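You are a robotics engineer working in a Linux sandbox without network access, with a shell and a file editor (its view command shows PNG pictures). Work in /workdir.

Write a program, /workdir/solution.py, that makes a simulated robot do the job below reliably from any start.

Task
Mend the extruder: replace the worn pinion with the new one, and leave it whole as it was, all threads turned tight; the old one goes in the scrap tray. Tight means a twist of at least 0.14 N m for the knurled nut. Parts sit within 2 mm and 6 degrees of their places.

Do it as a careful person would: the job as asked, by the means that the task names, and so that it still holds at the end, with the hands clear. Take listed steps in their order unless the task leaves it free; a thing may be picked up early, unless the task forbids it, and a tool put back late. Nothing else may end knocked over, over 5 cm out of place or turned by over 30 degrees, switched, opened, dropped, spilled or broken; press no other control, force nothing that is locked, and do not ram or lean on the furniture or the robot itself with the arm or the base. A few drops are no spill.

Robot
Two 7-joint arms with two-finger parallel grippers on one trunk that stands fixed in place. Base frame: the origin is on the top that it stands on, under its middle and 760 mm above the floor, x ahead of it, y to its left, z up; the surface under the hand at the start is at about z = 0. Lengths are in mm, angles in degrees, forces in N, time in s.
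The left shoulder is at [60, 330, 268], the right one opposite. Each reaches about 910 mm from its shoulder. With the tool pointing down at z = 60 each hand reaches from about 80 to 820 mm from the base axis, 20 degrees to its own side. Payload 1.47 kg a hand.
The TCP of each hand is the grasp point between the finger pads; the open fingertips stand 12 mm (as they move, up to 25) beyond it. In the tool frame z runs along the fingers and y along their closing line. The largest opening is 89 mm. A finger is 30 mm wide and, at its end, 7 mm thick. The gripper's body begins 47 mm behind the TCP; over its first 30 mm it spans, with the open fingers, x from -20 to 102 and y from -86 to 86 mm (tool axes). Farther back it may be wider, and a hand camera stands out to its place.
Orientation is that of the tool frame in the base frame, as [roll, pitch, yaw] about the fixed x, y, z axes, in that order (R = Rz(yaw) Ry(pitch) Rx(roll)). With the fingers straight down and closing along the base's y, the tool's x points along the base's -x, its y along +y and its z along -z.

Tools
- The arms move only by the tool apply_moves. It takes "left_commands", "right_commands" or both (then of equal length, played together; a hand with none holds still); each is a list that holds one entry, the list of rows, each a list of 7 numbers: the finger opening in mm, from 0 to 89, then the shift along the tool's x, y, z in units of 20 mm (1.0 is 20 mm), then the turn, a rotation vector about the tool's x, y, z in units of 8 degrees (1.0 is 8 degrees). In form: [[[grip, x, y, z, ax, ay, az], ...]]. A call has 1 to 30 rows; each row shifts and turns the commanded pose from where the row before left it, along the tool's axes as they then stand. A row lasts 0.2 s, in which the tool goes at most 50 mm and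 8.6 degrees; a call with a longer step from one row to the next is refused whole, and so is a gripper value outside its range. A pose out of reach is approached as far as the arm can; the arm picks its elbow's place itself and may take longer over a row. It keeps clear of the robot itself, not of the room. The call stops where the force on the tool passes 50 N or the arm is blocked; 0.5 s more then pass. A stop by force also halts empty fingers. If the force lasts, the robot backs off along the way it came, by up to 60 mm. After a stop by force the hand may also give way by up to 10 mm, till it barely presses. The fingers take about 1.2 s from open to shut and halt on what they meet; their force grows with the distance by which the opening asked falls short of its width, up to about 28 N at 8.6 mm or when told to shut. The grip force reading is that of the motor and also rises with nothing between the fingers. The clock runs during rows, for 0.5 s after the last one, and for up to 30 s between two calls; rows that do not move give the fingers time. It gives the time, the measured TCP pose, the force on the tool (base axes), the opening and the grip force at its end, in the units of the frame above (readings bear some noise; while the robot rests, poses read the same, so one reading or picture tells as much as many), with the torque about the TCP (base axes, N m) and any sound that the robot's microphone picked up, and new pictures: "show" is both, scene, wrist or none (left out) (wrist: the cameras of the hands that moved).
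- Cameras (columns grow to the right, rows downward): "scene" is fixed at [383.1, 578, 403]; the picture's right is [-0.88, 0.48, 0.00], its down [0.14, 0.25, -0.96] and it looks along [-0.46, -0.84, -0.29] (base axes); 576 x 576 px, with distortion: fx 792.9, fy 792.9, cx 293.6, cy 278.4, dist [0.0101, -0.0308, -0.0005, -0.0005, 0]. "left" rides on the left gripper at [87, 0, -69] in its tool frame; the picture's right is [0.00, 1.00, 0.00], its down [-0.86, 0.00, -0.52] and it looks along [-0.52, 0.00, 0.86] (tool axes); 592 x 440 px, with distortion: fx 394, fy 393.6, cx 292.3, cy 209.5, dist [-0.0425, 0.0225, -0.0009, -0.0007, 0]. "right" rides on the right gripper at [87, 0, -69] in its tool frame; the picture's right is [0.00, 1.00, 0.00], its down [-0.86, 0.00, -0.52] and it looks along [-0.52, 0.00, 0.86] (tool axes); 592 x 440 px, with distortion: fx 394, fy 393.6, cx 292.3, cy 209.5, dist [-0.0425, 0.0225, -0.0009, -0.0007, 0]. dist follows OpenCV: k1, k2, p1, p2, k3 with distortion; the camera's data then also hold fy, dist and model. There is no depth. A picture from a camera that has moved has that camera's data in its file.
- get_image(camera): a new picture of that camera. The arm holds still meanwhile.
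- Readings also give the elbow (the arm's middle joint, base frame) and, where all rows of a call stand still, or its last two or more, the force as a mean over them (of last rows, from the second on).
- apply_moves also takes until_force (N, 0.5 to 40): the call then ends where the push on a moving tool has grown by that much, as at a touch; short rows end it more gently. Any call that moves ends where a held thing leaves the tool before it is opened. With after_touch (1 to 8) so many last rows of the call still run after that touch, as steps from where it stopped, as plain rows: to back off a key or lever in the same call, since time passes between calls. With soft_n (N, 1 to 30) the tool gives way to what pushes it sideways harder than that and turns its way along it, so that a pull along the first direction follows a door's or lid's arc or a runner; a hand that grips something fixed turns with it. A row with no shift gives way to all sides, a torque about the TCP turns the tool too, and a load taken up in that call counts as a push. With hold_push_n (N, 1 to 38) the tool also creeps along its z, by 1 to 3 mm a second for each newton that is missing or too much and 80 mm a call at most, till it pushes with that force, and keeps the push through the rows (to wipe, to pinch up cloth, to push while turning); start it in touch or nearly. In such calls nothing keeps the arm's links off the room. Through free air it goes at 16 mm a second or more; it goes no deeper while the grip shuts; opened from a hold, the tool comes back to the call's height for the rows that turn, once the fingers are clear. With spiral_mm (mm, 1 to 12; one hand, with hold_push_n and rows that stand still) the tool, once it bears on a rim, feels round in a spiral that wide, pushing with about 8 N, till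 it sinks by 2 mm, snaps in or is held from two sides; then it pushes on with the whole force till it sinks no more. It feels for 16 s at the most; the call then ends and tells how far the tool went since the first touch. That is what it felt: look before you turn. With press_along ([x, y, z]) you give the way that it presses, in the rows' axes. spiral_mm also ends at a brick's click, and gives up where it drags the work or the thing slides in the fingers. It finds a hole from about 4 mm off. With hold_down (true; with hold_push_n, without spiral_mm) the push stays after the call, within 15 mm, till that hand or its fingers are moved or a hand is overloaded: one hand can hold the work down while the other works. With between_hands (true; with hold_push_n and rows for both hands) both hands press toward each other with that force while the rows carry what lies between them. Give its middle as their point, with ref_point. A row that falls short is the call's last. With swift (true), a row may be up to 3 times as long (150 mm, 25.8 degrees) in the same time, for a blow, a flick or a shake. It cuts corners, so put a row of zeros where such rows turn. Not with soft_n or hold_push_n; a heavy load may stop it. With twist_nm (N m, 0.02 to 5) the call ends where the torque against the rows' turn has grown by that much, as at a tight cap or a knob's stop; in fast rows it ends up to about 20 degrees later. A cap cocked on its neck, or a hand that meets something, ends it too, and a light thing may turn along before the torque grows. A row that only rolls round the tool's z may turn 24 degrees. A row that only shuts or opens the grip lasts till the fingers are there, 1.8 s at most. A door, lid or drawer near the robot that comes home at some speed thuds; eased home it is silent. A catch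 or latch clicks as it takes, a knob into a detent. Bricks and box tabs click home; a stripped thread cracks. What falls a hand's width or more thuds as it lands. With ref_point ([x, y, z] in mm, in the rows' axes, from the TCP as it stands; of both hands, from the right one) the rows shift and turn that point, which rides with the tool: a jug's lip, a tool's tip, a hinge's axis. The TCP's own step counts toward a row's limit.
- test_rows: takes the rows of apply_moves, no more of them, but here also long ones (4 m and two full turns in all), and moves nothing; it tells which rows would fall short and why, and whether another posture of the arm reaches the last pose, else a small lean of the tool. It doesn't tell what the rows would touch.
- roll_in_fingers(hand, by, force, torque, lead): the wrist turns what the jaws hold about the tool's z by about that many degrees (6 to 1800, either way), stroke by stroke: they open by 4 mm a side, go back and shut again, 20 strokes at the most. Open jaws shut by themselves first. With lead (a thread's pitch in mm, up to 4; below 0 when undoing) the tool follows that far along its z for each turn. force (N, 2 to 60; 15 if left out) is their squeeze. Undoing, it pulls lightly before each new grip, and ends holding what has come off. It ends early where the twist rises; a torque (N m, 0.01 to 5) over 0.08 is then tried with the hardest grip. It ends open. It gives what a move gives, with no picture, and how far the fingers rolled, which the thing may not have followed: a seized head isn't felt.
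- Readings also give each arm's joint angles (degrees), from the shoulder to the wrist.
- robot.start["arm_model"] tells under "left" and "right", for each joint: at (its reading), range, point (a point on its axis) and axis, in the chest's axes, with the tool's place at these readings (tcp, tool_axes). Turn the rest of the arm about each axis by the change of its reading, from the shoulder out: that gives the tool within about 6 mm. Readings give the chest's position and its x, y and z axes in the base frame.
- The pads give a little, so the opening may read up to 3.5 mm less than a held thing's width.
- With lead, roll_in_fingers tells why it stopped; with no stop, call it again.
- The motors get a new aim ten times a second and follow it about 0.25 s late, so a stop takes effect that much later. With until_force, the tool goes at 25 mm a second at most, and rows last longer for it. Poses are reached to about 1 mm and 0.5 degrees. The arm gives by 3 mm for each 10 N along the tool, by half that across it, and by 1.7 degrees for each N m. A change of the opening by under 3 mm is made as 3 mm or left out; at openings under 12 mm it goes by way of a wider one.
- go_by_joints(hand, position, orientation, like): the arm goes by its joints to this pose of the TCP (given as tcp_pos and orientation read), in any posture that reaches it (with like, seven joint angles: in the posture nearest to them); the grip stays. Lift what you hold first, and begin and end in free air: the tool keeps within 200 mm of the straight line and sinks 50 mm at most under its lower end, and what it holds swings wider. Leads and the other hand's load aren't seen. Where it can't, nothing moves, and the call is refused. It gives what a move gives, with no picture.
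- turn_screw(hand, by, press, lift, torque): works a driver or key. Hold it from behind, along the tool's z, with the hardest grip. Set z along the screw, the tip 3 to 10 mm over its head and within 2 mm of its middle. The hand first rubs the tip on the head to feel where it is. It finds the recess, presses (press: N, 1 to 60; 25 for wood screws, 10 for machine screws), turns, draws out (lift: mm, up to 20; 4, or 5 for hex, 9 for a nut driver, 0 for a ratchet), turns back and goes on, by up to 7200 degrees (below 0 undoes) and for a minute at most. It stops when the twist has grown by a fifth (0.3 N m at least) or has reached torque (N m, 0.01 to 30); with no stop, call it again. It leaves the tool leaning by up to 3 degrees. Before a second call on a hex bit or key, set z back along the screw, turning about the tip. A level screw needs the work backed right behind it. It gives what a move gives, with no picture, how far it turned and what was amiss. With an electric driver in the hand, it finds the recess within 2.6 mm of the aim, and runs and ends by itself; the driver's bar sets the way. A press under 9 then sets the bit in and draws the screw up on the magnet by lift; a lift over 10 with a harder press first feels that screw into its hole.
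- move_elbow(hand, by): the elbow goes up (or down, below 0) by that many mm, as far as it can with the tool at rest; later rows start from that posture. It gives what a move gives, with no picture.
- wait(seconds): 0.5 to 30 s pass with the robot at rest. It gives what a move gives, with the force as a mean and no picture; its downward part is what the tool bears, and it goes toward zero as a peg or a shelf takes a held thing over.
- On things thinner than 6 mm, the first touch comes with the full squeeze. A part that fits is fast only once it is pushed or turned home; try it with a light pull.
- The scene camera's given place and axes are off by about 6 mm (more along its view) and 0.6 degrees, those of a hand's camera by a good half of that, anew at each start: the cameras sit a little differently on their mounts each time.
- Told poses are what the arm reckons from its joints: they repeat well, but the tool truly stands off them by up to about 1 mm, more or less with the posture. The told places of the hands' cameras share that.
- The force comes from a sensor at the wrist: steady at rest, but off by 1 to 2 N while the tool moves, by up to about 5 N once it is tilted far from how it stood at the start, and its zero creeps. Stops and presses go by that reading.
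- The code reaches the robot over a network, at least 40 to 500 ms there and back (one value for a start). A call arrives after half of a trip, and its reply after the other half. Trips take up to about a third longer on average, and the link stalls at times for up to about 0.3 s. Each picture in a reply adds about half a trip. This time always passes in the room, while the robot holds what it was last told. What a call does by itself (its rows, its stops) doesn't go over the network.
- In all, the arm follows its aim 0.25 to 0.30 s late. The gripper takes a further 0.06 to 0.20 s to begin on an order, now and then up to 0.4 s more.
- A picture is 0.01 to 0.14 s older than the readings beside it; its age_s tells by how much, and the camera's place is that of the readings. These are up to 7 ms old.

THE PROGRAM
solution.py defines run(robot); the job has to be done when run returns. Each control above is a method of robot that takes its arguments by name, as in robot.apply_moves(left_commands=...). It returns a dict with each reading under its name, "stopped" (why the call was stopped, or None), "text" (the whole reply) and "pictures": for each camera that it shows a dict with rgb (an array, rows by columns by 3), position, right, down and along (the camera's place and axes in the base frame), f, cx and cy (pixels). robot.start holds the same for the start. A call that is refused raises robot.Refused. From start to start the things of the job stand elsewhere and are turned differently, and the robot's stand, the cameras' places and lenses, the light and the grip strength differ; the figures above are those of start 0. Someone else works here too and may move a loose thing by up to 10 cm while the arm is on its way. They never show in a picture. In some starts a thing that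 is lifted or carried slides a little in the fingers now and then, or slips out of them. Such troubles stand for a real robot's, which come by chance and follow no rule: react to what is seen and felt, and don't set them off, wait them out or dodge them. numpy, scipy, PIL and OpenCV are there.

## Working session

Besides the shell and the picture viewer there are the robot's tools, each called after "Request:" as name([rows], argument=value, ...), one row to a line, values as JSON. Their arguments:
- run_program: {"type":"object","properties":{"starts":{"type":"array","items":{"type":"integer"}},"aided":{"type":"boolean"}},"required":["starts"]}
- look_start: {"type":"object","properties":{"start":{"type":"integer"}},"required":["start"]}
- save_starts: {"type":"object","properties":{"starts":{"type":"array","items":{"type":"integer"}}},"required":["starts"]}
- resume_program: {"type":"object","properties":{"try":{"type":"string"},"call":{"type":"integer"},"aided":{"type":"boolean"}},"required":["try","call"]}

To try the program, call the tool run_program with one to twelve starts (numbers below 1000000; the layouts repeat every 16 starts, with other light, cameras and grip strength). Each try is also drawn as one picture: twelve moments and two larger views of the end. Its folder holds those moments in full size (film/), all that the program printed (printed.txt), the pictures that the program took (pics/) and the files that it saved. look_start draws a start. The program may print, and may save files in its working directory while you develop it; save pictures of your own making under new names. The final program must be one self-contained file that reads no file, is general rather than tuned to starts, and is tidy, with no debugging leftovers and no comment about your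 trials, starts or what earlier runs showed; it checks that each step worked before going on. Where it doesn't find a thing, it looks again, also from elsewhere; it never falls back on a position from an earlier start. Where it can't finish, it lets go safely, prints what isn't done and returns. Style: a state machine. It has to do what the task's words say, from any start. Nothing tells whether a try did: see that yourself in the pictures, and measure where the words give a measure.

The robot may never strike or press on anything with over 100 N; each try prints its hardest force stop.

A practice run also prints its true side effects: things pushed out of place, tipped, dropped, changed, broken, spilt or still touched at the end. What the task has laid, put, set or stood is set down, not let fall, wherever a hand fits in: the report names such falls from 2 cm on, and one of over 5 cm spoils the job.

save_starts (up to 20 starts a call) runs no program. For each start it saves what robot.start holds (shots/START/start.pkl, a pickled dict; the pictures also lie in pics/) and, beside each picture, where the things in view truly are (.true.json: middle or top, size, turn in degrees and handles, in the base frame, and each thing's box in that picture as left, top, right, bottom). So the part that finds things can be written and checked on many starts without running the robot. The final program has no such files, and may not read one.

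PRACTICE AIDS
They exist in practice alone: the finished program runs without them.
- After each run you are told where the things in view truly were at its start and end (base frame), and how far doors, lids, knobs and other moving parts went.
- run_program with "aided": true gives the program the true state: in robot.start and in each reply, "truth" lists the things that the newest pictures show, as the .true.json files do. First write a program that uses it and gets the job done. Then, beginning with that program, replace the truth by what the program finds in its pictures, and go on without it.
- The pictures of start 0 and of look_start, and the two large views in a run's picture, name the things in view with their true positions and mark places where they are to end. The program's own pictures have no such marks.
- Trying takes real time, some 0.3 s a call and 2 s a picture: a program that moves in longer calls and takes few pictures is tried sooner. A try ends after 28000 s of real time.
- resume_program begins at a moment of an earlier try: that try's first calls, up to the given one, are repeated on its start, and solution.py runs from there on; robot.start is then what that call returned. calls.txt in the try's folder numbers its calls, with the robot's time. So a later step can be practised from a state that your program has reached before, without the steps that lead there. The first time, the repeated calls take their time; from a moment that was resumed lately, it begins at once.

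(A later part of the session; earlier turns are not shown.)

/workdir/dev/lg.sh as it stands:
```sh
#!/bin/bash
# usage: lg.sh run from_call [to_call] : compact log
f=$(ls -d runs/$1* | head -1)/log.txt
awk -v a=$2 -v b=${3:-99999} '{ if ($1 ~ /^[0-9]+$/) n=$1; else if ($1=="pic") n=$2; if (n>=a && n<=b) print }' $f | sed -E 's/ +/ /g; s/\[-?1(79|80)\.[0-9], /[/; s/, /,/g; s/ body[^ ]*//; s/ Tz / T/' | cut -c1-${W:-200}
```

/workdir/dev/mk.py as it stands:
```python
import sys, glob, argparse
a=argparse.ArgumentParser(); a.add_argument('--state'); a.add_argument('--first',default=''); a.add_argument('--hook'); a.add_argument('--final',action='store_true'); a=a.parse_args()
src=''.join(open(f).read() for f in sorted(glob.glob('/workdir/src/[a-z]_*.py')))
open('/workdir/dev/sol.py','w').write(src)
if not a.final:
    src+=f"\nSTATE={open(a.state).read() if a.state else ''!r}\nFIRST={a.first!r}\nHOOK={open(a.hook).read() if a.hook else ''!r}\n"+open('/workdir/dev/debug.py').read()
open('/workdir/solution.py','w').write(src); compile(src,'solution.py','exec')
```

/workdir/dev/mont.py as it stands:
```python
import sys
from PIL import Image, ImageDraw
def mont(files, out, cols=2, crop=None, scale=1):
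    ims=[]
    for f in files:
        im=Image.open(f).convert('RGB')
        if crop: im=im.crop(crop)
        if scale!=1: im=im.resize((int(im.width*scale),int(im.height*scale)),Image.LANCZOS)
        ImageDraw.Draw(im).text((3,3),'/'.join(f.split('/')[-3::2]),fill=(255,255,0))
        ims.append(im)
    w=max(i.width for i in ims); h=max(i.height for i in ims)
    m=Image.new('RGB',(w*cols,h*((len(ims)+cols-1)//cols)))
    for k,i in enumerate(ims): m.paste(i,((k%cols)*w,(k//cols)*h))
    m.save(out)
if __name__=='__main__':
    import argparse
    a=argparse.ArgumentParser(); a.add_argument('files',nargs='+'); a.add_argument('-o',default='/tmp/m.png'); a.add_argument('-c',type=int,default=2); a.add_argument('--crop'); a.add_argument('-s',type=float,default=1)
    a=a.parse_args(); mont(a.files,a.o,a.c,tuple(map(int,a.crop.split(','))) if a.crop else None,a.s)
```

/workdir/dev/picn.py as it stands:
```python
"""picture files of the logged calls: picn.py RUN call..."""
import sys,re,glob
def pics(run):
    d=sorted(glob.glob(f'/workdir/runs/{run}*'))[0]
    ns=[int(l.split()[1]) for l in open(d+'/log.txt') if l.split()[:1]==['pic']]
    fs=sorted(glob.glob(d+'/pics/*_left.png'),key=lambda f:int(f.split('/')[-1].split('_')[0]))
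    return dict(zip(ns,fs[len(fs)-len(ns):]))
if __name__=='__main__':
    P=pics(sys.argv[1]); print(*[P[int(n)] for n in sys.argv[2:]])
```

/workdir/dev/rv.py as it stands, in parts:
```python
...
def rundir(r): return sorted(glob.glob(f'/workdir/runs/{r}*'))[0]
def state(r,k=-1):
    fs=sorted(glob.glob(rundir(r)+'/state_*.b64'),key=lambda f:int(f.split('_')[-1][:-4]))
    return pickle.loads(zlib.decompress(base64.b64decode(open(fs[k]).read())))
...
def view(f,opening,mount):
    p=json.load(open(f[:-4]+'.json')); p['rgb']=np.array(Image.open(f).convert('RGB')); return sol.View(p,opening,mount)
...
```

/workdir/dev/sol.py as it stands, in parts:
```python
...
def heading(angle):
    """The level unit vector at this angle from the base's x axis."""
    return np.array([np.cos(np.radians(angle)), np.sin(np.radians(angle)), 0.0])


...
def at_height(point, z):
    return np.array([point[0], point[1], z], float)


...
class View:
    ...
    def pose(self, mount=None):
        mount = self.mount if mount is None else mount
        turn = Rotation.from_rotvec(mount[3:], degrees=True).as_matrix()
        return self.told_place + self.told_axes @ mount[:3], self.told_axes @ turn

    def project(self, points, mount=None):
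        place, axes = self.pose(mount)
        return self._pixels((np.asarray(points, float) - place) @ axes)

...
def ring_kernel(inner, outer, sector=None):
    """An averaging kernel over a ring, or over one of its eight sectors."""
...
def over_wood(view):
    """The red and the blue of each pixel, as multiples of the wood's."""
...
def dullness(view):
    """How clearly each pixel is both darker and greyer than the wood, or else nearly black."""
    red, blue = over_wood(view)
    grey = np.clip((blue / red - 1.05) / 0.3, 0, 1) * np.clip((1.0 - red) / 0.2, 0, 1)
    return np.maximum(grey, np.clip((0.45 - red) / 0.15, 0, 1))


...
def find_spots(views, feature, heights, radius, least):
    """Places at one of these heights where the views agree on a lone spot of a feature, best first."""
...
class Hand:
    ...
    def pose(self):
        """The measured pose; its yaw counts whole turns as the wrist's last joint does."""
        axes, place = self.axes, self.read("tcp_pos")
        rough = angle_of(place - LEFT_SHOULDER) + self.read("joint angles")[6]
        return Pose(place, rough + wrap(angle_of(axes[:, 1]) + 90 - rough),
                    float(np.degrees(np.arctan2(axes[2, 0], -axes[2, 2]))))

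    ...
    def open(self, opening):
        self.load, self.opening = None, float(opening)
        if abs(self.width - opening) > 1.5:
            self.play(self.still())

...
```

```bash
cd /workdir; python3 dev/drops.py 031 | cut -c1-420; cat dev/t_worn.py
```

```text
031_start128

  call 197 t 394.8 DROP worn wornp[153,-383,9]15/0 I-L I-L I-L I+L 
      !!293 on_scrap_worn Blocked("the hand was stopped on its way: stopped in row 4 (left hand): the force on the tool ch I-L I-L I-L I-L I+L C- I-L I-L I-L I-L I+L I-L I-L I-L I-L I-L I-L 
      !!781 on_scrap_worn Trouble('the worn pinion is not to be found') I+L I+L I-L I+L I+L I-L I-L I+L I-L I-L I-L I-L I-L 
      !!1137 on_scrap_worn Trouble('the worn pinion is not to be found') I+L I-L I-L I-L I-L I-L I-L 
      !!1362 on_scrap_worn Trouble('the worn pinion is not to be found') I+L I-L I-L I-L I-L I+L I-L I-L I-L I-L I-L 
      !!1663 on_scrap_worn Trouble('the worn pinion is not to be found') I+L I+L I-L I-L I-L I-L I-L 
      !!1858 on_scrap_worn Trouble('the worn pinion is not to be found') I+L I-L I-L I-L I-L I-L 
      !!2050 on_scrap_worn Trouble('the worn pinion is not to be found') I+L I-L I+L I-L I-L I-L I+L C- I-L I-L I-L I+L I-L I+L C- I+L C- 
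      !!2420 on_scrap_worn Trouble('the worn pinion could not be picked up') I+L 
      !!2450 on_scrap_worn Blocked("the hand was stopped on its way: stopped in row 5 (left hand): the force on the tool ch C- 
      !!2469 on_scrap_worn Blocked("the hand was stopped on its way: stopped in row 5 (left hand): the force on the tool ch I+L I+L C- I+L C- I+L I+L 
      !!2591 on_scrap_worn Trouble('the worn pinion could not be picked up') I-L I-L I-L I+L I+L I+L 
      !!2741 on_scrap_worn Blocked("the hand was stopped on its way: stopped in row 5 (left hand): the force on the tool ch I+L I+L C- I+L I+L C- I-L I-L I-L I-L 
      !!2941 on_scrap_worn Trouble('the worn pinion is not to be found') I+L I+L C- I+L I+L C- I-L I-L I-L I-L I-L 
      !!3197 on_scrap_worn Trouble('the worn pinion is not to be found') I+L I+L C- I+L C- I+L I+L 
      !!3350 on_scrap_worn Blocked("the hand was stopped on its way: stopped in row 7 (left hand): the force on the tool ch I-L I+L I-L I-L I-L I-L I-L 
      !!3568 on_scrap_worn Trouble('the worn pinion is not to be found') I+L I+L I-L I+L I-L I-L I-L I-L I-L 
      !!3830 on_scrap_worn Trouble('the worn pinion is not to be found') I+L I+L I+L I-L I-L I-L I+L I+L I-L I-L I-L I+L I-L I-L I-L I-L I-L 
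      !!4318 on_scrap_worn Trouble('the worn pinion is not to be found') I+L I-L I+L I-L I-L I-L I-L I-L 
      !!4514 on_scrap_worn Trouble('the worn pinion is not to be found') I+L I+L I-L I-L I-L I+L C- I+L I+L C- I+L I+L 
      !!4763 on_scrap_worn Trouble('the worn pinion could not be picked up') 
031_start138

  call 236 t 461.9 DROP worn wornp[227,-73,8]31/90 I-L I-L I-L I-L 
      !!314 on_retrieve Trouble('the worn pinion is not to be found') C+ 
  call 334 t 628.6 DROP new pinion[202,29,9]111/0 I+ C- C- C- C- C- C- 
      !!409 on_fit_pinion Trouble('the new pinion could not be picked up') C- C- C- C- C- C- 
      !!461 on_fit_pinion Trouble('the new pinion could not be picked up') C- C- C- C- C- C- 
      !!515 on_fit_pinion Trouble('the new pinion could not be picked up') C- C- C- C- C- C- 
      !!567 on_fit_pinion Trouble('the new pinion could not be picked up') C- C- C- C- C- C- 
      !!622 on_fit_pinion Trouble('the new pinion could not be picked up') C- C- C- C- C- C- 
      !!677 on_fit_pinion Trouble('the new pinion could not be picked up') C- C- C- C- C- C- 
      !!732 on_fit_pinion Trouble('the new pinion could not be picked up') C- C- C- I+ C- I+ C- 
      !!808 on_fit_pinion Trouble('the new pinion could not be picked up') C- C- C- C- C- C- 
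      !!864 on_fit_pinion Trouble('the new pinion could not be picked up') C- C- 
      !!884 on_fit_pinion Trouble('there is no clear pose for the hand') 
      !!885 on_fit_pinion Trouble('there is no clear pose for the hand') 
      !!886 on_fit_pinion Trouble('there is no clear pose for the hand') 
      !!887 on_fit_pinion Trouble('there is no clear pose for the hand') 
      !!888 on_fit_pinion Trouble('there is no clear pose for the hand') 
      !!889 on_fit_pinion Trouble('there is no clear pose for the hand') 
      !!890 on_fit_pinion Trouble('there is no clear pose for the hand') 
      !!891 on_fit_pinion Trouble('there is no clear pose for the hand') 
      !!892 on_fit_pinion Trouble('there is no clear pose for the hand') 
031_start139

  call 260 t 400.6 DROP worn wornp[203,-113,23]-104/0 
      !!302 on_retrieve Trouble('the worn pinion is not to be found') C+ 
  call 322 t 481.8 DROP new pinion[155,-60,58]-111/90 I-L I+L 
      !!364 on_retrieve Blocked("the hand was stopped on its way: stopped in row 2 (left hand): the force on the tool chan C- C- 
      !!404 on_fit_pinion Blocked("the hand was stopped on its way: stopped in row 2 (left hand): the force on the tool ch 
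      !!417 on_fit_pinion Blocked("the hand was stopped on its way: stopped in row 2 (left hand): the force on the tool ch 
      !!429 on_fit_pinion Blocked("the hand was stopped on its way: stopped in row 2 (left hand): the force on the tool ch 
      !!444 on_fit_pinion Blocked("the hand was stopped on its way: stopped in row 2 (left hand): the force on the tool ch C- 
      !!471 on_fit_pinion Blocked("the hand was stopped on its way: stopped in row 2 (left hand): the force on the tool ch 
      !!481 on_fit_pinion Blocked("the hand was stopped on its way: stopped in row 2 (left hand): the force on the tool ch 
      !!493 on_fit_pinion Blocked("the hand was stopped on its way: stopped in row 2 (left hand): the force on the tool ch 
      !!506 on_fit_pinion Blocked("the hand was stopped on its way: stopped in row 2 (left hand): the force on the tool ch C- 
      !!528 on_fit_pinion Blocked("the hand was stopped on its way: stopped in row 2 (left hand): the force on the tool ch 
      !!540 on_fit_pinion Blocked("the hand was stopped on its way: stopped in row 2 (left hand): the force on the tool ch 
      !!553 on_fit_pinion Blocked("the hand was stopped on its way: stopped in row 2 (left hand): the force on the tool ch C- 
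      !!574 on_fit_pinion Blocked("the hand was stopped on its way: stopped in row 2 (left hand): the force on the tool ch 
      !!584 on_fit_pinion Blocked("the hand was stopped on its way: stopped in row 2 (left hand): the force on the tool ch 
      !!596 on_fit_pinion Blocked("the hand was stopped on its way: stopped in row 2 (left hand): the force on the tool ch 
      !!608 on_fit_pinion Blocked("the hand was stopped on its way: stopped in row 2 (left hand): the force on the tool ch C- 
      !!633 on_fit_pinion Blocked("the hand was stopped on its way: stopped in row 2 (left hand): the force on the tool ch 
import sys,re; sys.path.insert(0,'/workdir/dev')
from rv import *; import sol; from sol import *; from picn import pics
for d in sorted(glob.glob('/workdir/runs/0[2-9]*_start*')):
    r=d.split('/')[-1]
    try: L=open(d+'/log.txt').read().split('\n')
    except: continue
    i=next((i for i,l in enumerate(L) if 'lower <worn' in l),None)
    if i is None or 'worn' not in L[i+1]: continue
    n=int(L[i+1].split()[1]); p=np.array(eval(re.search(r'wornp(\[[^\]]*\])',L[i+1]).group(1)),float)
    v=view(pics(r)[n],26,state(r)['mount']); top=at_height(p,21)
    h,s=hue_and_saturation(v.rgb); wood=np.median(v.rgb[(h>8)&(h<40)&(s>0.3)],0)
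    sp=find_spots([v],dullness,[15],8,0.1) if hasattr(sol,'dullness') else []
    print(r,'pin',ring_colour(v,top,5.5).round(),'tray',ring_colour(v,at_height(p,4),25).round(),'wood',wood, [round(gap(q,p)) for q in sp], round(float(v.sample(dullness(v),level_grid(top,5,1))[0].mean()),2) if sp else '')
```

```bash
cd /workdir; cat > /tmp/crops.py <<'EOF'
import sys,re; sys.path.insert(0,'/workdir/dev')
from rv import *; import sol; from sol import *; from picn import pics
from PIL import Image, ImageDraw
def crops(r,key,lo,hi,most=8,R=26,maxd=330):
    d=rundir(r); P=pics(r); m=state(r)['mount']; out=[]; w=89
    for l in open(d+'/log.txt'):
        s=l.split()
        if s and s[0].isdigit() and ' w ' in l: w=float(l.split(' w ')[1].split()[0])
        if s[:1]==['pic'] and lo<=int(s[1])<=hi:
            mm=re.search(key+r'(\[[^\]]*\])',l)
            if not mm: continue
            p=np.array(eval(mm.group(1)),float); v=view(P[int(s[1])],w,m)
            dist=np.linalg.norm(v.pose()[0]-p)
            if dist>maxd: continue
            u=v.project(p); k=R*394/dist
            if not(10<u[0]<580 and 10<u[1]<430): continue
            im=Image.open(P[int(s[1])]).convert('RGB').crop((int(u[0]-k),int(u[1]-k),int(u[0]+k),int(u[1]+k))).resize((150,150),Image.LANCZOS)
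            ImageDraw.Draw(im).text((2,2),f'{r[-3:]}:{s[1]} d{dist:.0f}',fill=(255,255,0)); out.append(im)
    idx=np.linspace(0,len(out)-1,min(most,len(out))).round().astype(int) if out else []
    return [out[i] for i in idx]
def sheet(rows,fn='/tmp/m.png'):
    W=max(len(r) for r in rows); M=Image.new('RGB',(150*W,150*len(rows)))
    for j,r in enumerate(rows):
        for i,im in enumerate(r): M.paste(im,(150*i,150*j))
    M.save(fn)
if __name__=='__main__':
    sheet([crops('031_start138','wornp',237,314),crops('031_start139','wornp',261,302),crops('031_start128','wornp',150,260,maxd=600),crops('031_start128','pinion',260,400),crops('025_start137','wornp',150,400),crops('025_start141','wornp',150,400)])
EOF
cp /tmp/crops.py dev/crops.py; python3 dev/mk.py; python3 dev/crops.py
```

```text
(no output)
```

View /tmp/m.png

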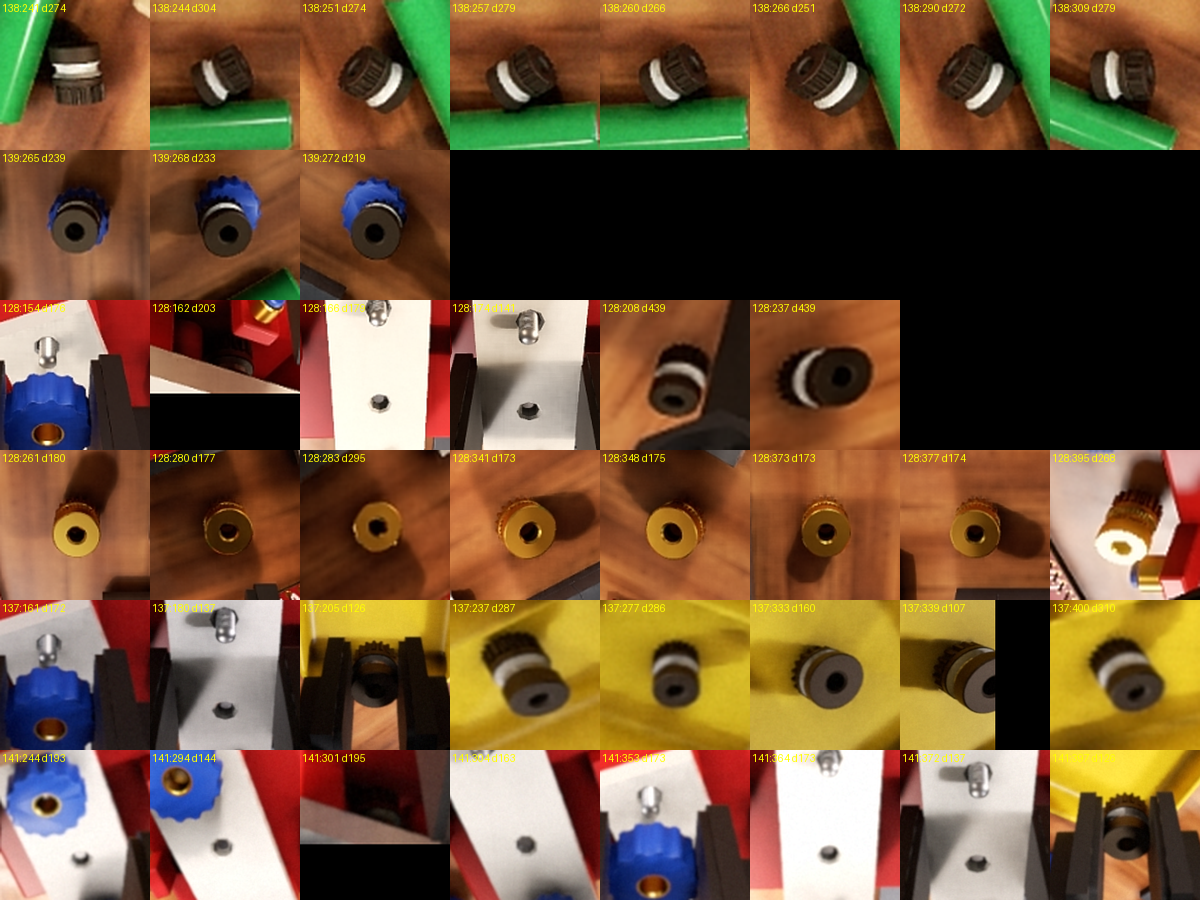

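```bash
cd /workdir; python3 dev/mont.py $(python3 dev/picn.py 031_start139 325 328 331 2>/dev/null || echo) -c 2 2>&1 | tail -1; grep -n "pic" runs/031_start139/log.txt | awk '$3>=322 && $3<=365 {print $3}' | tr '\n' ' '; W=230 dev/lg.sh 031_start139 345 366
```

```text
mont.py: error: the following arguments are required: files
327 330 334 337 340 343 346 349 352 361 363  345 515.9 T1 5 [128.5,-75.2,153.6] [0.0,29.7] F [0.1,0.4,-0.4] T0.0 w 22.0 J7 104.2 
 pic 346 pinion[155,-60,58]-111/90 cover[182,28,4]75/0 knurle[199,-56,7]19/0 knurle[204,-110,7]4/0 wornp[203,-113,23]-104/0 scrap[76,-202,11]-101/0
 sight <new pinion [155. -60. 50.] 90.1 hold [-0.1 0.2 24.6]> -> False
 choose [60] 22.00 0.00 -> [P([155. -15. 146.4] -90 10) [P([128.5 -75.2 153.6] 30 0) P([155. -15. 146.4] -90 10) P([155. -15. 146.4] -90 10)]]
 348 520.8 T1 20 [155.0,-14.5,146.3] [-10.1,-89.7] F [0.1,0.3,-0.5] T-0.01 w 22.0 J7 -28.0 
 pic 349 pinion[155,-60,58]-111/90 cover[182,28,4]75/0 knurle[199,-56,7]19/0 knurle[204,-110,7]4/0 wornp[203,-113,23]-104/0 scrap[76,-202,11]-101/0
 sight <new pinion [155. -60. 50.] 90.1 hold [-0.1 0.2 24.6]> -> False
 choose [60] 22.00 0.00 -> [P([181.5 -75.3 153. ] -210 0) [P([155. -14.5 146.3] -90 10) P([181.5 -75.3 153. ] -210 0) P([181.5 -75.3 153. ] -210 0)]]
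 351 525.6 T1 20 [181.2,-75.7,152.6] [-0.3,149.8] F [-0.1,0.6,-0.5] T-0.01 w 22.0 J7 -137.6 
 pic 352 pinion[155,-60,58]-111/90 cover[182,28,4]75/0 knurle[199,-56,7]19/0 knurle[204,-110,7]4/0 wornp[203,-113,23]-104/0 scrap[76,-202,11]-101/0
 sight <new pinion [155. -60. 50.] 90.1 hold [-0.1 0.2 24.6]> -> False
 inspect <new pinion [155. -60. 50.] -23.0 lying hold [-0.1 0.2 24.6]> [155. -60. 50.] -> True
 find <new pinion [155. -60. 50.] -23.0 lying hold [-0.1 0.2 24.6]> [ ] [0.00 25.00 50.00] [[131. -86.8 50. ]] -> None
 353 527.3 1 [181.2,-75.6,152.6] [-0.3,149.8] F [-0.1,0.6,-0.4] T-0.01 w 27.9 J7 -137.5 
 choose [13] 28.00 60 -> [P([152. -58.7 80.7] -23 30) [P([181.2 -75.6 152.6] -210 0) P([124.4 -47. 132.6] -23 30) P([124.4 -47. 132.6] -23 30)]]
 358 528.7 T4 2 [181.2,-75.6,152.6] [-0.3,149.8] F [0.0,0.6,-0.4] T-0.02 w 27.9 J7 -137.5 
 359 534.5 26 [124.3,-46.9,132.7] [-30.5,-22.6] F [0.2,0.8,-0.6] T-0.03 w 27.9 J7 60.3 {'until_force': 7} 
 360 535.6 2 [124.5,-47.5,132.8] [-30.0,-23.3] F [0.1,0.9,-0.7] T-0.06 w 27.9 J7 59.5 
 pic 361 pinion[155,-60,58]-111/90 cover[182,28,4]75/0 knurle[199,-56,7]19/0 knurle[204,-110,7]4/0 wornp[203,-113,23]-104/0 scrap[76,-202,11]-101/0
 sight <new pinion [154. -60. 50.] -23.0 lying hold [-0.1 0.2 24.6]> -> True
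 362 537.9 7 [138.6,-53.3,103.2] [-29.9,-22.8] F [0.0,0.8,-0.5] T-0.06 w 27.9 J7 61.3 {'until_force': 7} 
 pic 363 pinion[155,-60,58]-111/90 cover[182,28,4]75/0 knurle[199,-56,7]19/0 knurle[204,-110,7]4/0 wornp[203,-113,23]-104/0 scrap[76,-202,11]-101/0
 sight <new pinion [154. -59. 50.] -23.0 lying hold [-0.1 0.2 24.6]> -> True
 364 539.3 2 [139.6,-53.7,102.3] [-30.0,-22.8] F [0.5,0.3,0.0] T-0.04 w 27.9 J7 61.4 {'until_force': 7} stopped in row 2 (left hand): the force on the tool changed by as much as was asked; the commanded pose now lies on the row's 
!! pick Blocked("the hand was stopped on its way: stopped in row 2 (left hand): the force on the tool changed by as much as was asked; the commanded pose now lies on the row's line,as far along as the tool got")
!! on_retrieve Blocked("the hand was stopped on its way: stopped in row 2 (left hand): the force on the tool changed by as much as was asked; the commanded pose now lies on the row's line,as far along as the tool got")
Setback while trying to retrieve a part that is not in its place: the hand was stopped on its way: stopped in row 2 (left hand): the force on the tool changed by as much as was asked; the commanded pose now lies on the row's line,
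== on_recover call 364 t 539.3
 365 540.7 4 [120.4,-45.8,136.9] [-30.0,-22.8] F [0.2,1.0,-0.8] T-0.07 w 27.9 J7 60.1 
 on_recover -> State.FIT_PINION
== on_fit_pinion call 365 t 540.7
 choose [13] 28.00 60 -> [P([151. -57.7 80.7] -23 30) [P([120.4 -45.8 136.9] -23 30) P([123.4 -46. 132.6] -23 30) P([123.4 -46. 132.6] -23 30)]]
```

```bash
cd /workdir; python3 dev/mont.py $(python3 dev/picn.py 031_start139 343 349 352 363) -c 2; cat runs/031_start139/../../shots/0/pics/*scene*.true.json 2>/dev/null | head -50; ls shots | head -3
```

```text
{"time_s": 0.0, "things": [{"name": "pinion", "centre": [199.0, -37.0, 9.0], "size": [16.0, 16.0, 17.0], "yaw": 158.0, "tilt": 0, "foot_top_z": [0.0, 17.0], "box": [128, 473, 146, 498]}, {"name": "extruder cover", "centre": [132.0, -73.0, 72.0], "size": [76.0, 30.0, 8.0], "yaw": -90.0, "tilt": 0, "foot_top_z": [68.0, 76.0], "box": [161, 371, 219, 414]}, {"name": "knurled nut", "centre": [132.0, -43.0, 83.0], "size": [22.0, 22.0, 14.0], "yaw": -90.0, "tilt": 0, "foot_top_z": [76.0, 90.0], "box": [188, 382, 213, 403]}, {"name": "knurled nut", "centre": [132.0, -103.0, 83.0], "size": [22.0, 22.0, 14.0], "yaw": -90.0, "tilt": 0, "foot_top_z": [76.0, 90.0], "box": [166, 359, 189, 379]}, {"name": "bench power supply power switch", "centre": [398.0, -350.0, 64.0], "handles": [[394.0, -350.0, 64.0]], "moves": "turns", "axis": [0.0, 1.0, 0.0], "pivot": [401.0, -350.0, 65.0], "now": -12.0, "shut_open": [-12.0, 12.0]}, {"name": "reflow hot plate start button", "centre": [411.0, -508.0, 23.0], "handles": [[409.0, -508.0, 23.0]], "moves": "slides", "axis": [1.0, 0.0, 0.0], "now": -0.0, "shut_open": [0.0, 3.0]}, {"name": "reflow hot plate power switch", "centre": [410.0, -542.0, 22.0], "handles": [[406.0, -542.0, 22.0]], "moves": "turns", "axis":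 [0.0, 1.0, 0.0], "pivot": [413.0, -542.0, 23.0], "now": -12.0, "shut_open": [-12.0, 12.0]}, {"name": "blinker board", "centre": [300.0, -480.0, 4.0], "size": [60.0, 40.0, 8.0], "yaw": -102.0, "tilt": 0, "foot_top_z": [0.0, 8.0]}, {"name": "wire reel", "centre": [370.0, -580.0, 14.0], "size": [52.0, 52.0, 28.0], "yaw": -90.0, "tilt": 0, "foot_top_z": [0.0, 28.0]}, {"name": "small monitor power switch", "centre": [565.0, 95.0, 109.0], "handles": [[565.0, 91.0, 109.0]], "moves": "turns", "axis": [-1.0, 0.0, 0.0], "pivot": [565.0, 98.0, 110.0], "now": -12.0, "shut_open": [-12.0, 12.0]}, {"name": "red test lead", "centre": [361.0, -371.0, 15.0], "corners": [[387.0, -322.0, 20.0], [343.0, -336.0, 40.0], [349.0, -404.0, 8.0], [373.0, -406.0, 2.0]], "top_z": 40.0}, {"name": "red banana plug", "centre": [343.0, -330.0, 33.0], "size": [10.0, 10.0, 28.0], "yaw": -90.0, "tilt": 0, "foot_top_z": [19.0, 47.0]}, {"name": "sensor board", "centre": [235.0, -460.0, 4.0], "size": [50.0, 26.0, 8.0], "yaw": -85.0, "tilt": 0, "foot_top_z": [0.0, 8.0], "box": [-3, 335, 27, 352]}, {"name": "reflow hot plate", "centre": [490.0, -490.0, 32.0], "size": [150.0, 150.0, 64.0], "yaw": -90.0, "tilt": 0, "foot_top_z": [0.0, 64.0]}, {"name": "bench power supply volts dial", "centre": [394.0, -288.0, 62.0], "handles": [[390.0, -288.0, 62.0]], "moves": "turns", "axis": [1.0, 0.0, 0.0], "pivot": [403.0, -288.0, 62.0], "now": 0.0, "shut_open": [0.0, 270.0]}, {"name": "bench power supply", "centre": [481.0, -310.0, 75.0], "size": [130.0, 187.0, 150.0], "yaw": -90.0, "tilt": 0, "foot_top_z": [0.0, 150.0]}]}0
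1
10
```

View /tmp/m.png

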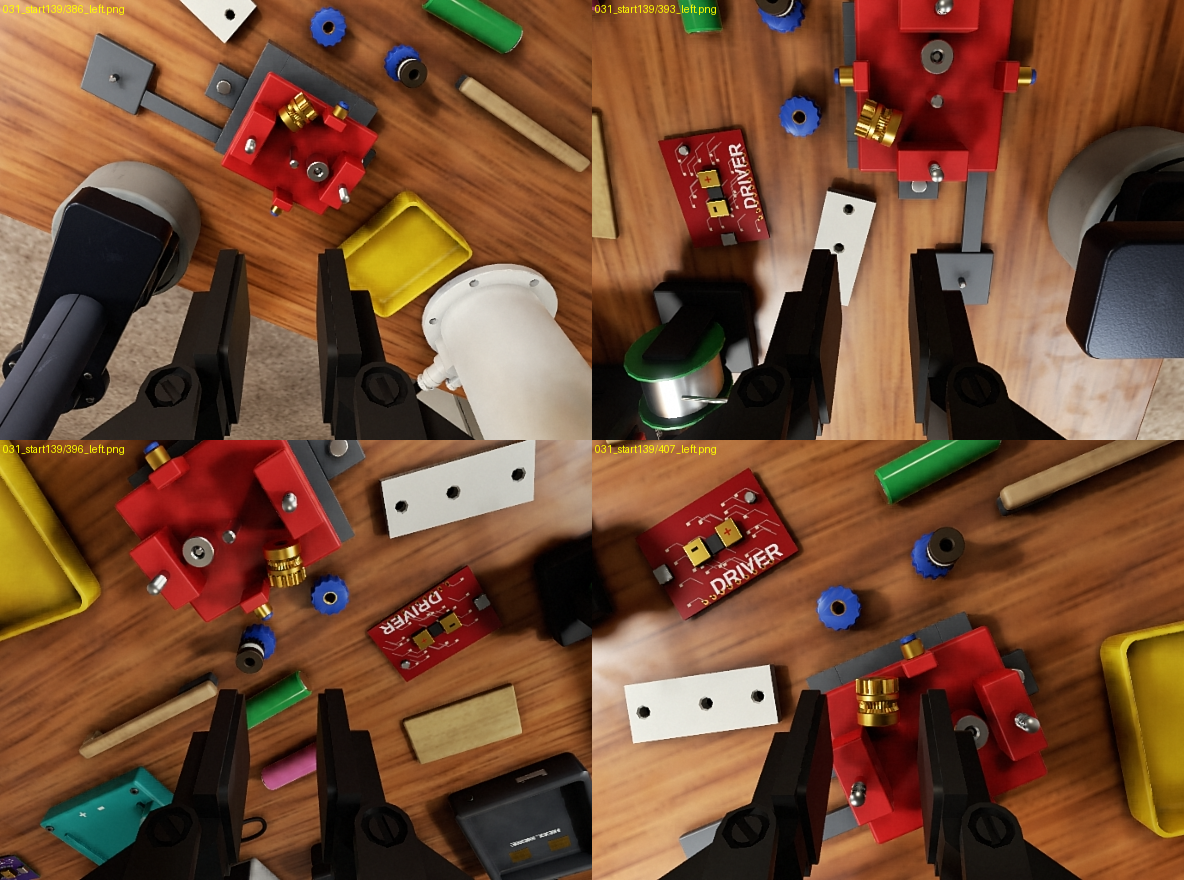

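```bash
cd /workdir; W=210 dev/lg.sh 031_start138 352 392 | grep -v "^ [0-9]* [0-9.]* T" | cut -c1-210 | head -50;  grep "pic" runs/031_start138/log.txt | awk '$2>=334 && $2<=400 {print $2}' | tr '\n' ' '
```

```text
 354 664.9 17 [201.5,72.8,95.9] [-10.2,-89.9] F [0.5,-0.5,0.0] T-0.02 w 22.1 J7 -8.6 {'until_force': 7} 
 355 666.2 2 [201.3,72.9,96.9] [-9.8,-89.9] F [0.9,-0.3,0.2] T-0.03 w 22.1 J7 -9.0 
 pic 356 pinion[202,29,9]111/0 cover[15,-131,4]-90/0 knurle[195,47,7]49/0 knurle[228,-45,7]2/0 wornp[227,-73,8]31/90 scrap[128,-169,11]-115/0
 sight <new pinion [201.4 28. 0. ] 89.6 hold [ 0.3 0.2 24.7]> -> True
 inspect <new pinion [201.5 28.1 0. ] 89.6 hold [ 0.3 0.2 24.7]> [202. 29. 0.] -> True
 find <new pinion [201.5 28.1 0. ] 89.6 hold [ 0.3 0.2 24.7]> [ ] [0.00 25.00 50.00] [[131.6 -35.8 50. ]] -> None
 choose [96] 28.00 60 <new pinion [201.5 28.1 0. ] 89.6 hold [ 0.3 0.2 24.7]> -> [P([201.5 28.1 33. ] -45 0) [P([201.3 72.9 96.9] -90 10) P([201.5 28.1 93. ] -45 0) P([201.5 28.1 93. ] -45 0)]]
 on_retrieve -> State.FIT_PINION
== on_fit_pinion call 357 t 666.2
 choose [96] 28.00 60 -> [P([201.5 28.1 33. ] -45 0) [P([201.3 72.9 96.8] -90 10) P([201.5 28.1 93. ] -45 0) P([201.5 28.1 93. ] -45 0)]]
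 361 673.0 9 [201.3,27.7,92.7] [-0.4,-44.8] F [0.8,-0.4,-0.1] T-0.02 w 28.0 J7 31.3 {'until_force': 7} 
 362 674.3 2 [201.6,28.5,92.6] [0.2,-45.0] F [0.6,-0.4,0.3] T-0.02 w 28.0 J7 30.5 
 pic 363 pinion[202,29,9]111/0 cover[15,-131,4]-90/0 knurle[195,47,7]49/0 knurle[228,-45,7]2/0 wornp[227,-73,8]31/90 scrap[128,-169,11]-115/0
 sight <new pinion [201.9 28. 0. ] 89.6 hold [ 0.3 0.2 24.7]> -> True
 364 677.1 7 [202.5,28.1,58.9] [0.2,-45.0] F [0.5,-0.4,0.3] T0.0 w 28.0 J7 26.4 {'until_force': 7} 
 pic 365 pinion[202,29,9]111/0 cover[15,-131,4]-90/0 knurle[195,47,7]49/0 knurle[228,-45,7]2/0 wornp[227,-73,8]31/90 scrap[128,-169,11]-115/0
 sight <new pinion [201.8 28. 0. ] 89.6 hold [ 0.3 0.2 24.7]> -> True
 366 679.0 2 [201.5,27.9,50.6] [-0.3,-45.0] F [0.5,-0.5,0.0] T-0.01 w 28.0 J7 25.9 {'until_force': 7} 
 367 681.4 8 [201.4,27.8,38.8] [0.2,-45.0] F [0.5,-0.3,1.0] T-0.02 w 28.0 J7 22.5 {'until_force': 4.0} stopped in row 8 (left hand): the force on the tool changed by as much as was asked; the commanded pose now
 368 683.1 4 [201.8,28.0,78.8] [0.1,-45.0] F [0.4,-0.6,0.3] T-0.03 w 28.0 J7 28.8 
 close_on <new pinion [201.8 28. 0. ] 89.6 hold [ 0.3 0.2 24.7]> P([201.8 28. 33. ] -45 0) 28.00 -> False
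 choose [96] 28.00 60 -> [P([201.8 28. 33. ] 60 0) [P([201.8 28. 78.8] -45 -0) P([201.8 28. 93. ] 60 0) P([201.8 28. 93. ] 60 0)]]
 pic 371 pinion[202,28,9]111/0 cover[15,-131,4]-90/0 knurle[195,47,7]50/0 knurle[228,-45,7]2/0 wornp[227,-73,8]31/90 scrap[128,-169,11]-115/0
 sight <new pinion [201.9 27.9 0. ] 89.6 hold [ 0.3 0.2 24.7]> -> True
 372 690.9 7 [202.0,28.0,59.1] [0.2,60.1] F [0.7,-0.6,0.3] T-0.01 w 28.0 J7 127.8 {'until_force': 7} 
 pic 373 pinion[202,28,9]111/0 cover[15,-131,4]-90/0 knurle[195,47,7]50/0 knurle[228,-45,7]2/0 wornp[227,-73,8]31/90 scrap[128,-169,11]-115/0
 sight <new pinion [202. 28.1 0. ] 89.6 hold [ 0.3 0.2 24.7]> -> True
 374 692.8 2 [202.0,28.1,50.5] [-0.4,60.1] F [0.4,-0.6,0.2] T-0.01 w 28.0 J7 127.4 {'until_force': 7} 
 375 695.1 8 [202.3,27.4,39.0] [-0.3,60.1] F [0.4,-0.3,0.9] T-0.01 w 28.0 J7 126.8 {'until_force': 4.0} stopped in row 7 (left hand): the force on the tool changed by as much as was asked; the commanded pose no
 376 696.8 4 [202.5,27.8,79.1] [-0.2,60.1] F [0.7,-0.5,0.3] T-0.01 w 28.0 J7 129.4 
 close_on <new pinion [202. 28.1 0. ] 89.6 hold [ 0.3 0.2 24.7]> P([202. 28.1 33. ] 60 0) 28.00 -> False
 choose [96] 28.00 60 -> [P([202. 28.1 33. ] -105 0) [P([202.5 27.8 79.1] 60 0) P([202. 28.1 93. ] -105 0) P([202. 28.1 93. ] -105 0)]]
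 pic 379 pinion[202,28,9]111/0 cover[15,-131,4]-90/0 knurle[195,47,7]49/0 knurle[228,-45,7]2/0 wornp[227,-73,8]31/90 scrap[128,-169,11]-115/0
 sight <new pinion [201.7 27.8 0. ] 89.6 hold [ 0.3 0.2 24.7]> -> True
 380 706.2 7 [202.5,27.9,59.1] [-0.1,-105.1] F [0.8,-0.4,0.4] T-0.01 w 28.0 J7 -32.9 {'until_force': 7} 
 pic 381 pinion[202,28,9]111/0 cover[15,-131,4]-90/0 knurle[195,47,7]49/0 knurle[228,-45,7]2/0 wornp[227,-73,8]31/90 scrap[128,-169,11]-115/0
 sight <new pinion [201.7 27.8 0. ] 89.6 hold [ 0.3 0.2 24.7]> -> True
 382 708.1 2 [201.9,27.9,51.3] [-0.2,-105.1] F [0.7,-0.4,0.1] T-0.02 w 28.0 J7 -34.2 {'until_force': 7} 
 383 710.5 8 [201.7,27.6,38.9] [0.0,-105.1] F [0.3,-0.8,0.3] T-0.01 w 28.0 J7 -38.0 {'until_force': 4.0} stopped in row 7 (left hand): the force on the tool changed by as much as was asked; the commanded pose n
 384 712.2 4 [201.7,27.7,78.7] [0.3,-105.0] F [0.6,-0.6,0.0] T-0.01 w 28.0 J7 -30.3 
 close_on <new pinion [201.7 27.8 0. ] 89.6 hold [ 0.3 0.2 24.7]> P([201.7 27.8 33. ] -105 0) 28.00 -> False
 choose [96] 28.00 60 -> [P([201.7 27.8 33. ] -225 0) [P([201.7 27.7 78.7] -105 -0) P([201.7 27.8 93. ] -225 0) P([201.7 27.8 93. ] -225 0)]]
 pic 387 pinion[202,28,9]111/0 cover[15,-131,4]-90/0 knurle[195,47,7]49/0 knurle[228,-45,7]2/0 wornp[227,-73,8]31/90 scrap[128,-169,11]-115/0
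 sight <new pinion [201.2 27.9 0. ] 89.6 hold [ 0.3 0.2 24.7]> -> True
 388 720.4 7 [201.3,28.2,59.1] [0.0,135.1] F [0.6,-0.6,0.4] T-0.01 w 28.0 J7 -143.2 {'until_force': 7} 
 pic 389 pinion[202,28,9]111/0 cover[15,-131,4]-90/0 knurle[195,47,7]49/0 knurle[228,-45,7]2/0 wornp[227,-73,8]31/90 scrap[128,-169,11]-115/0
 sight <new pinion [201.7 28. 0. ] 89.6 hold [ 0.3 0.2 24.7]> -> True
 390 722.2 2 [202.4,27.6,51.0] [0.0,135.1] F [0.8,-0.6,0.3] T-0.01 w 28.0 J7 -145.8 {'until_force': 7} 
 391 724.6 8 [201.0,27.3,39.1] [0.1,135.1] F [1.0,-0.4,0.1] T-0.01 w 28.0 J7 -150.9 {'until_force': 4.0} stopped in row 7 (left hand): the force on the tool changed by as much as was asked; the commanded pose n
 392 726.3 4 [201.1,27.7,79.6] [0.2,135.1] F [0.9,-0.7,0.2] T-0.01 w 28.0 J7 -140.4 
339 342 345 351 356 363 365 371 373 379 381 387 389 396 398 
```

```bash
cd /workdir; cat > /tmp/t.py <<'EOF'
import sys; sys.path.insert(0,'/workdir/dev')
from rv import *; from sol import *; from picn import pics
r='031_start139'; st=state(r); P=pics(r); mid,yaw=st['bench']['extruder']; print(mid,yaw)
ims=[]
boxes=[(0,0,76,62,50),(30,0,14,28,68),(-30,0,14,28,68),(-6,31,12,22,62),(-6,-31,12,22,62),(-13,0,13,13,65),(3,0,5,5,72)]
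for n in (343,349,352,363):
    v=view(P[n],22,st['mount']); im=v.rgb.astype(np.uint8).copy(); im=cv2.resize(im,None,fx=3,fy=3,interpolation=cv2.INTER_CUBIC)
    for a,c,l,w,z in boxes:
        pts=np.array([at_height(mid+(a+i*l/2)*heading(yaw)+(c+j*w/2)*heading(yaw+90),z) for i,j in((-1,-1),(1,-1),(1,1),(-1,1))])
        cv2.polylines(im,[(v.project(pts)*3+1).astype(np.int32)],True,(0,255,0),1)
    u=(v.project(at_height(mid,55))*3).astype(int); im=np.pad(im,((300,300),(300,300),(0,0)))
    ims.append(im[u[1]:u[1]+600,u[0]:u[0]+600])
Image.fromarray(np.vstack([np.hstack(ims[:2]),np.hstack(ims[2:])])).resize((1000,1000)).save('/tmp/m.png')
EOF
python3 /tmp/t.py
```

```text
[130.9 -73.8  68. ] 90.10423542975445
```

View /tmp/m.png

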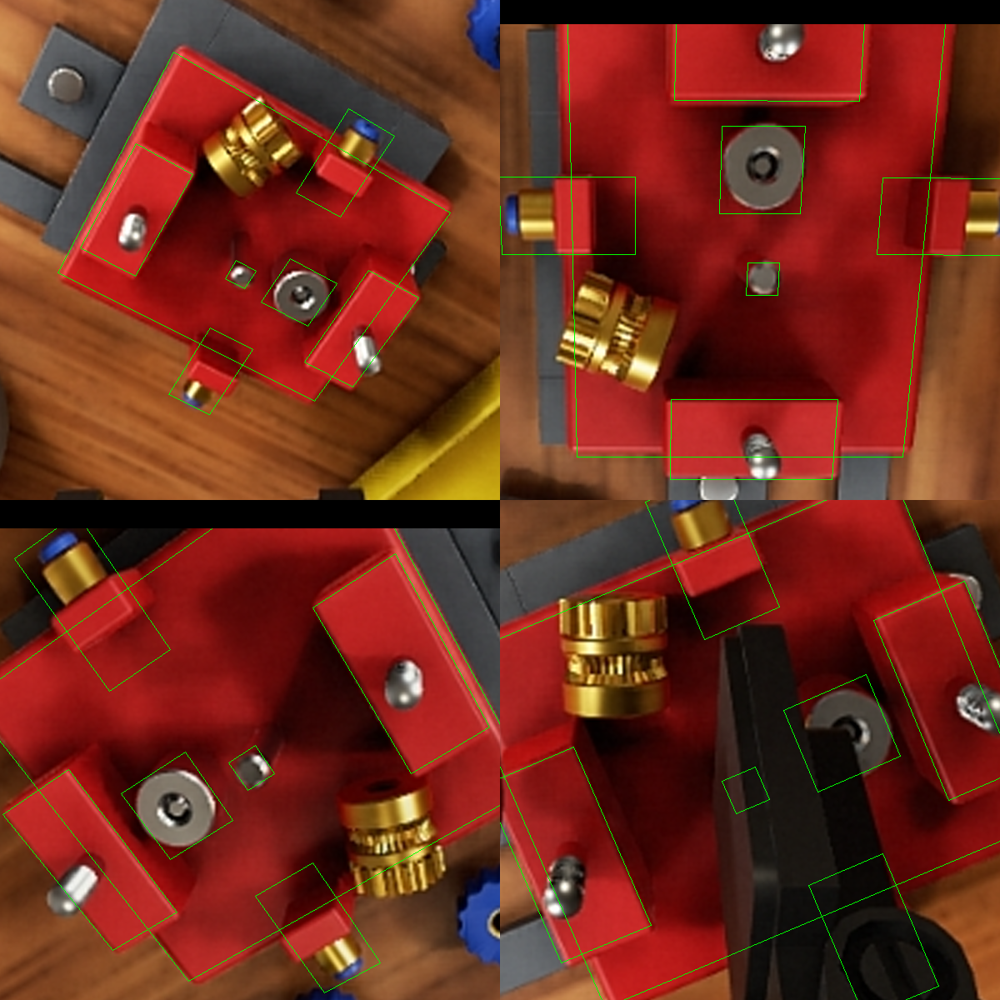

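```bash
cd /workdir; cp -r src src_bak3; cat > dev/t_dust.py <<'EOF'
import sys,re; sys.path.insert(0,'/workdir/dev')
from rv import *; import sol; from sol import *; from picn import pics
def dustiness(view):
    red, blue = over_wood(view); dull = dullness(view)
    mm = view.matrix[0, 0] / view.pose()[0][2]
    disc = lambda r: (ring_kernel(0, max(1.5, r * mm)) > 0).astype(np.uint8)
    body = cv2.morphologyEx(dull, cv2.MORPH_CLOSE, disc(3.5))
    dust = (blue > 1.5 * red) & (blue < 4 * red) & (red > 0.45) & (body > 0.7) & (dull < 0.7)
    return body * np.clip(cv2.GaussianBlur(dust.astype(np.float32), (0, 0), 5 * mm) / 0.02, 0, 1)
def load(r,key,lo,hi):
    d=rundir(r); P=pics(r); m=state(r)['mount']; out=[]; w=89; last=None
    for l in open(d+'/log.txt'):
        s=l.split()
        if s and s[0].isdigit() and ' w ' in l: w=float(l.split(' w ')[1].split()[0])
        if s[:1]==['pic'] and lo<=int(s[1])<=hi:
            mm=re.search(key+r'(\[[^\]]*\])',l)
            out.append((int(s[1]),view(P[int(s[1])],w,m),np.array(eval(mm.group(1)),float) if mm else None))
    return out
if __name__=='__main__':
    rows=[]
    for r,lo,hi,pick in (('031_start138',237,314,(0,1,3)),('031_start139',261,302,(0,1,4)),('031_start128',198,400,(3,4,20))):
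        L=load(r,'wornp',lo,hi)
        rows.append(np.hstack([np.where(dustiness(v)[...,None]>0.5,(255,0,255),v.rgb).astype(np.uint8)[::1,::1] for n,v,p in [L[i] for i in pick]]))
        print(r,[n for n,_,_ in L][:24],next(p for _,_,p in L if p is not None))
        for a,b in((0,3),(3,8)):
            for f in(dullness,dustiness): print('  ',a,b,f.__name__,[s.round().astype(int).tolist() for s in find_spots([v for _,v,_ in L[a:b]],f,[11,18,25],8,0.1)])
    Image.fromarray(np.vstack(rows)).resize((1332,990)).save('/tmp/m.png')
EOF
python3 dev/t_dust.py
```

```text
031_start138 [241, 244, 248, 251, 254, 257, 260, 263, 266, 269, 272, 275, 278, 281, 284, 287, 290, 294, 297, 300, 303, 306, 309, 312] [227. -73.   8.]
   0 3 dullness [[248, 65, 11], [251, 38, 11], [194, 40, 11], [145, -30, 11], [291, 289, 11], [121, -40, 11]]
   0 3 dustiness [[132, -76, 18], [228, -74, 18], [250, -110, 11], [189, 38, 25], [249, 65, 11], [108, 52, 25]]
   3 8 dullness [[195, 42, 11], [247, 69, 11], [199, -15, 11], [125, -41, 25], [251, 40, 11], [134, 29, 25]]
   3 8 dustiness [[399, -199, 11], [131, 33, 11], [228, -72, 18], [100, 92, 25], [382, -188, 25], [213, -103, 11]]
031_start139 [265, 268, 272, 276, 279, 282, 285, 288, 291, 294, 297, 300] [ 203. -113.   23.]
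   0 3 dullness [[204, -112, 18], [91, -79, 11], [249, -10, 11], [142, -14, 11], [107, -39, 11], [195, -60, 11]]
   0 3 dustiness [[200, -56, 11], [204, -111, 11], [251, -154, 11], [92, -80, 11], [143, -16, 11], [241, -101, 11]]
   3 8 dullness [[198, -57, 11], [253, -11, 11], [204, -110, 11], [250, 22, 11], [131, -83, 25], [17, 271, 25]]
   3 8 dustiness [[205, -110, 18], [270, 224, 18], [135, -14, 11], [341, 276, 11], [91, 272, 18], [69, 289, 25]]
031_start128 [202, 205, 208, 213, 216, 219, 222, 225, 228, 231, 234, 237, 240, 243, 246, 249, 253, 258, 261, 265, 274, 280, 283, 289] [ 153. -383.    9.]
   0 3 dullness [[61, -121, 11], [246, 18, 11], [139, -16, 25], [194, -82, 18], [249, -10, 11], [175, -14, 18]]
   0 3 dustiness [[174, -13, 18], [399, -245, 18], [100, -12, 11], [7, 289, 25], [99, 48, 11], [56, -122, 11]]
   3 8 dullness [[195, -84, 11], [248, 17, 11], [251, -12, 11], [192, -47, 11], [142, -119, 25], [66, -119, 18]]
   3 8 dustiness [[105, 43, 25], [132, -17, 18], [100, -166, 11], [-45, 31, 11], [177, -8, 11], [125, -320, 18]]
```

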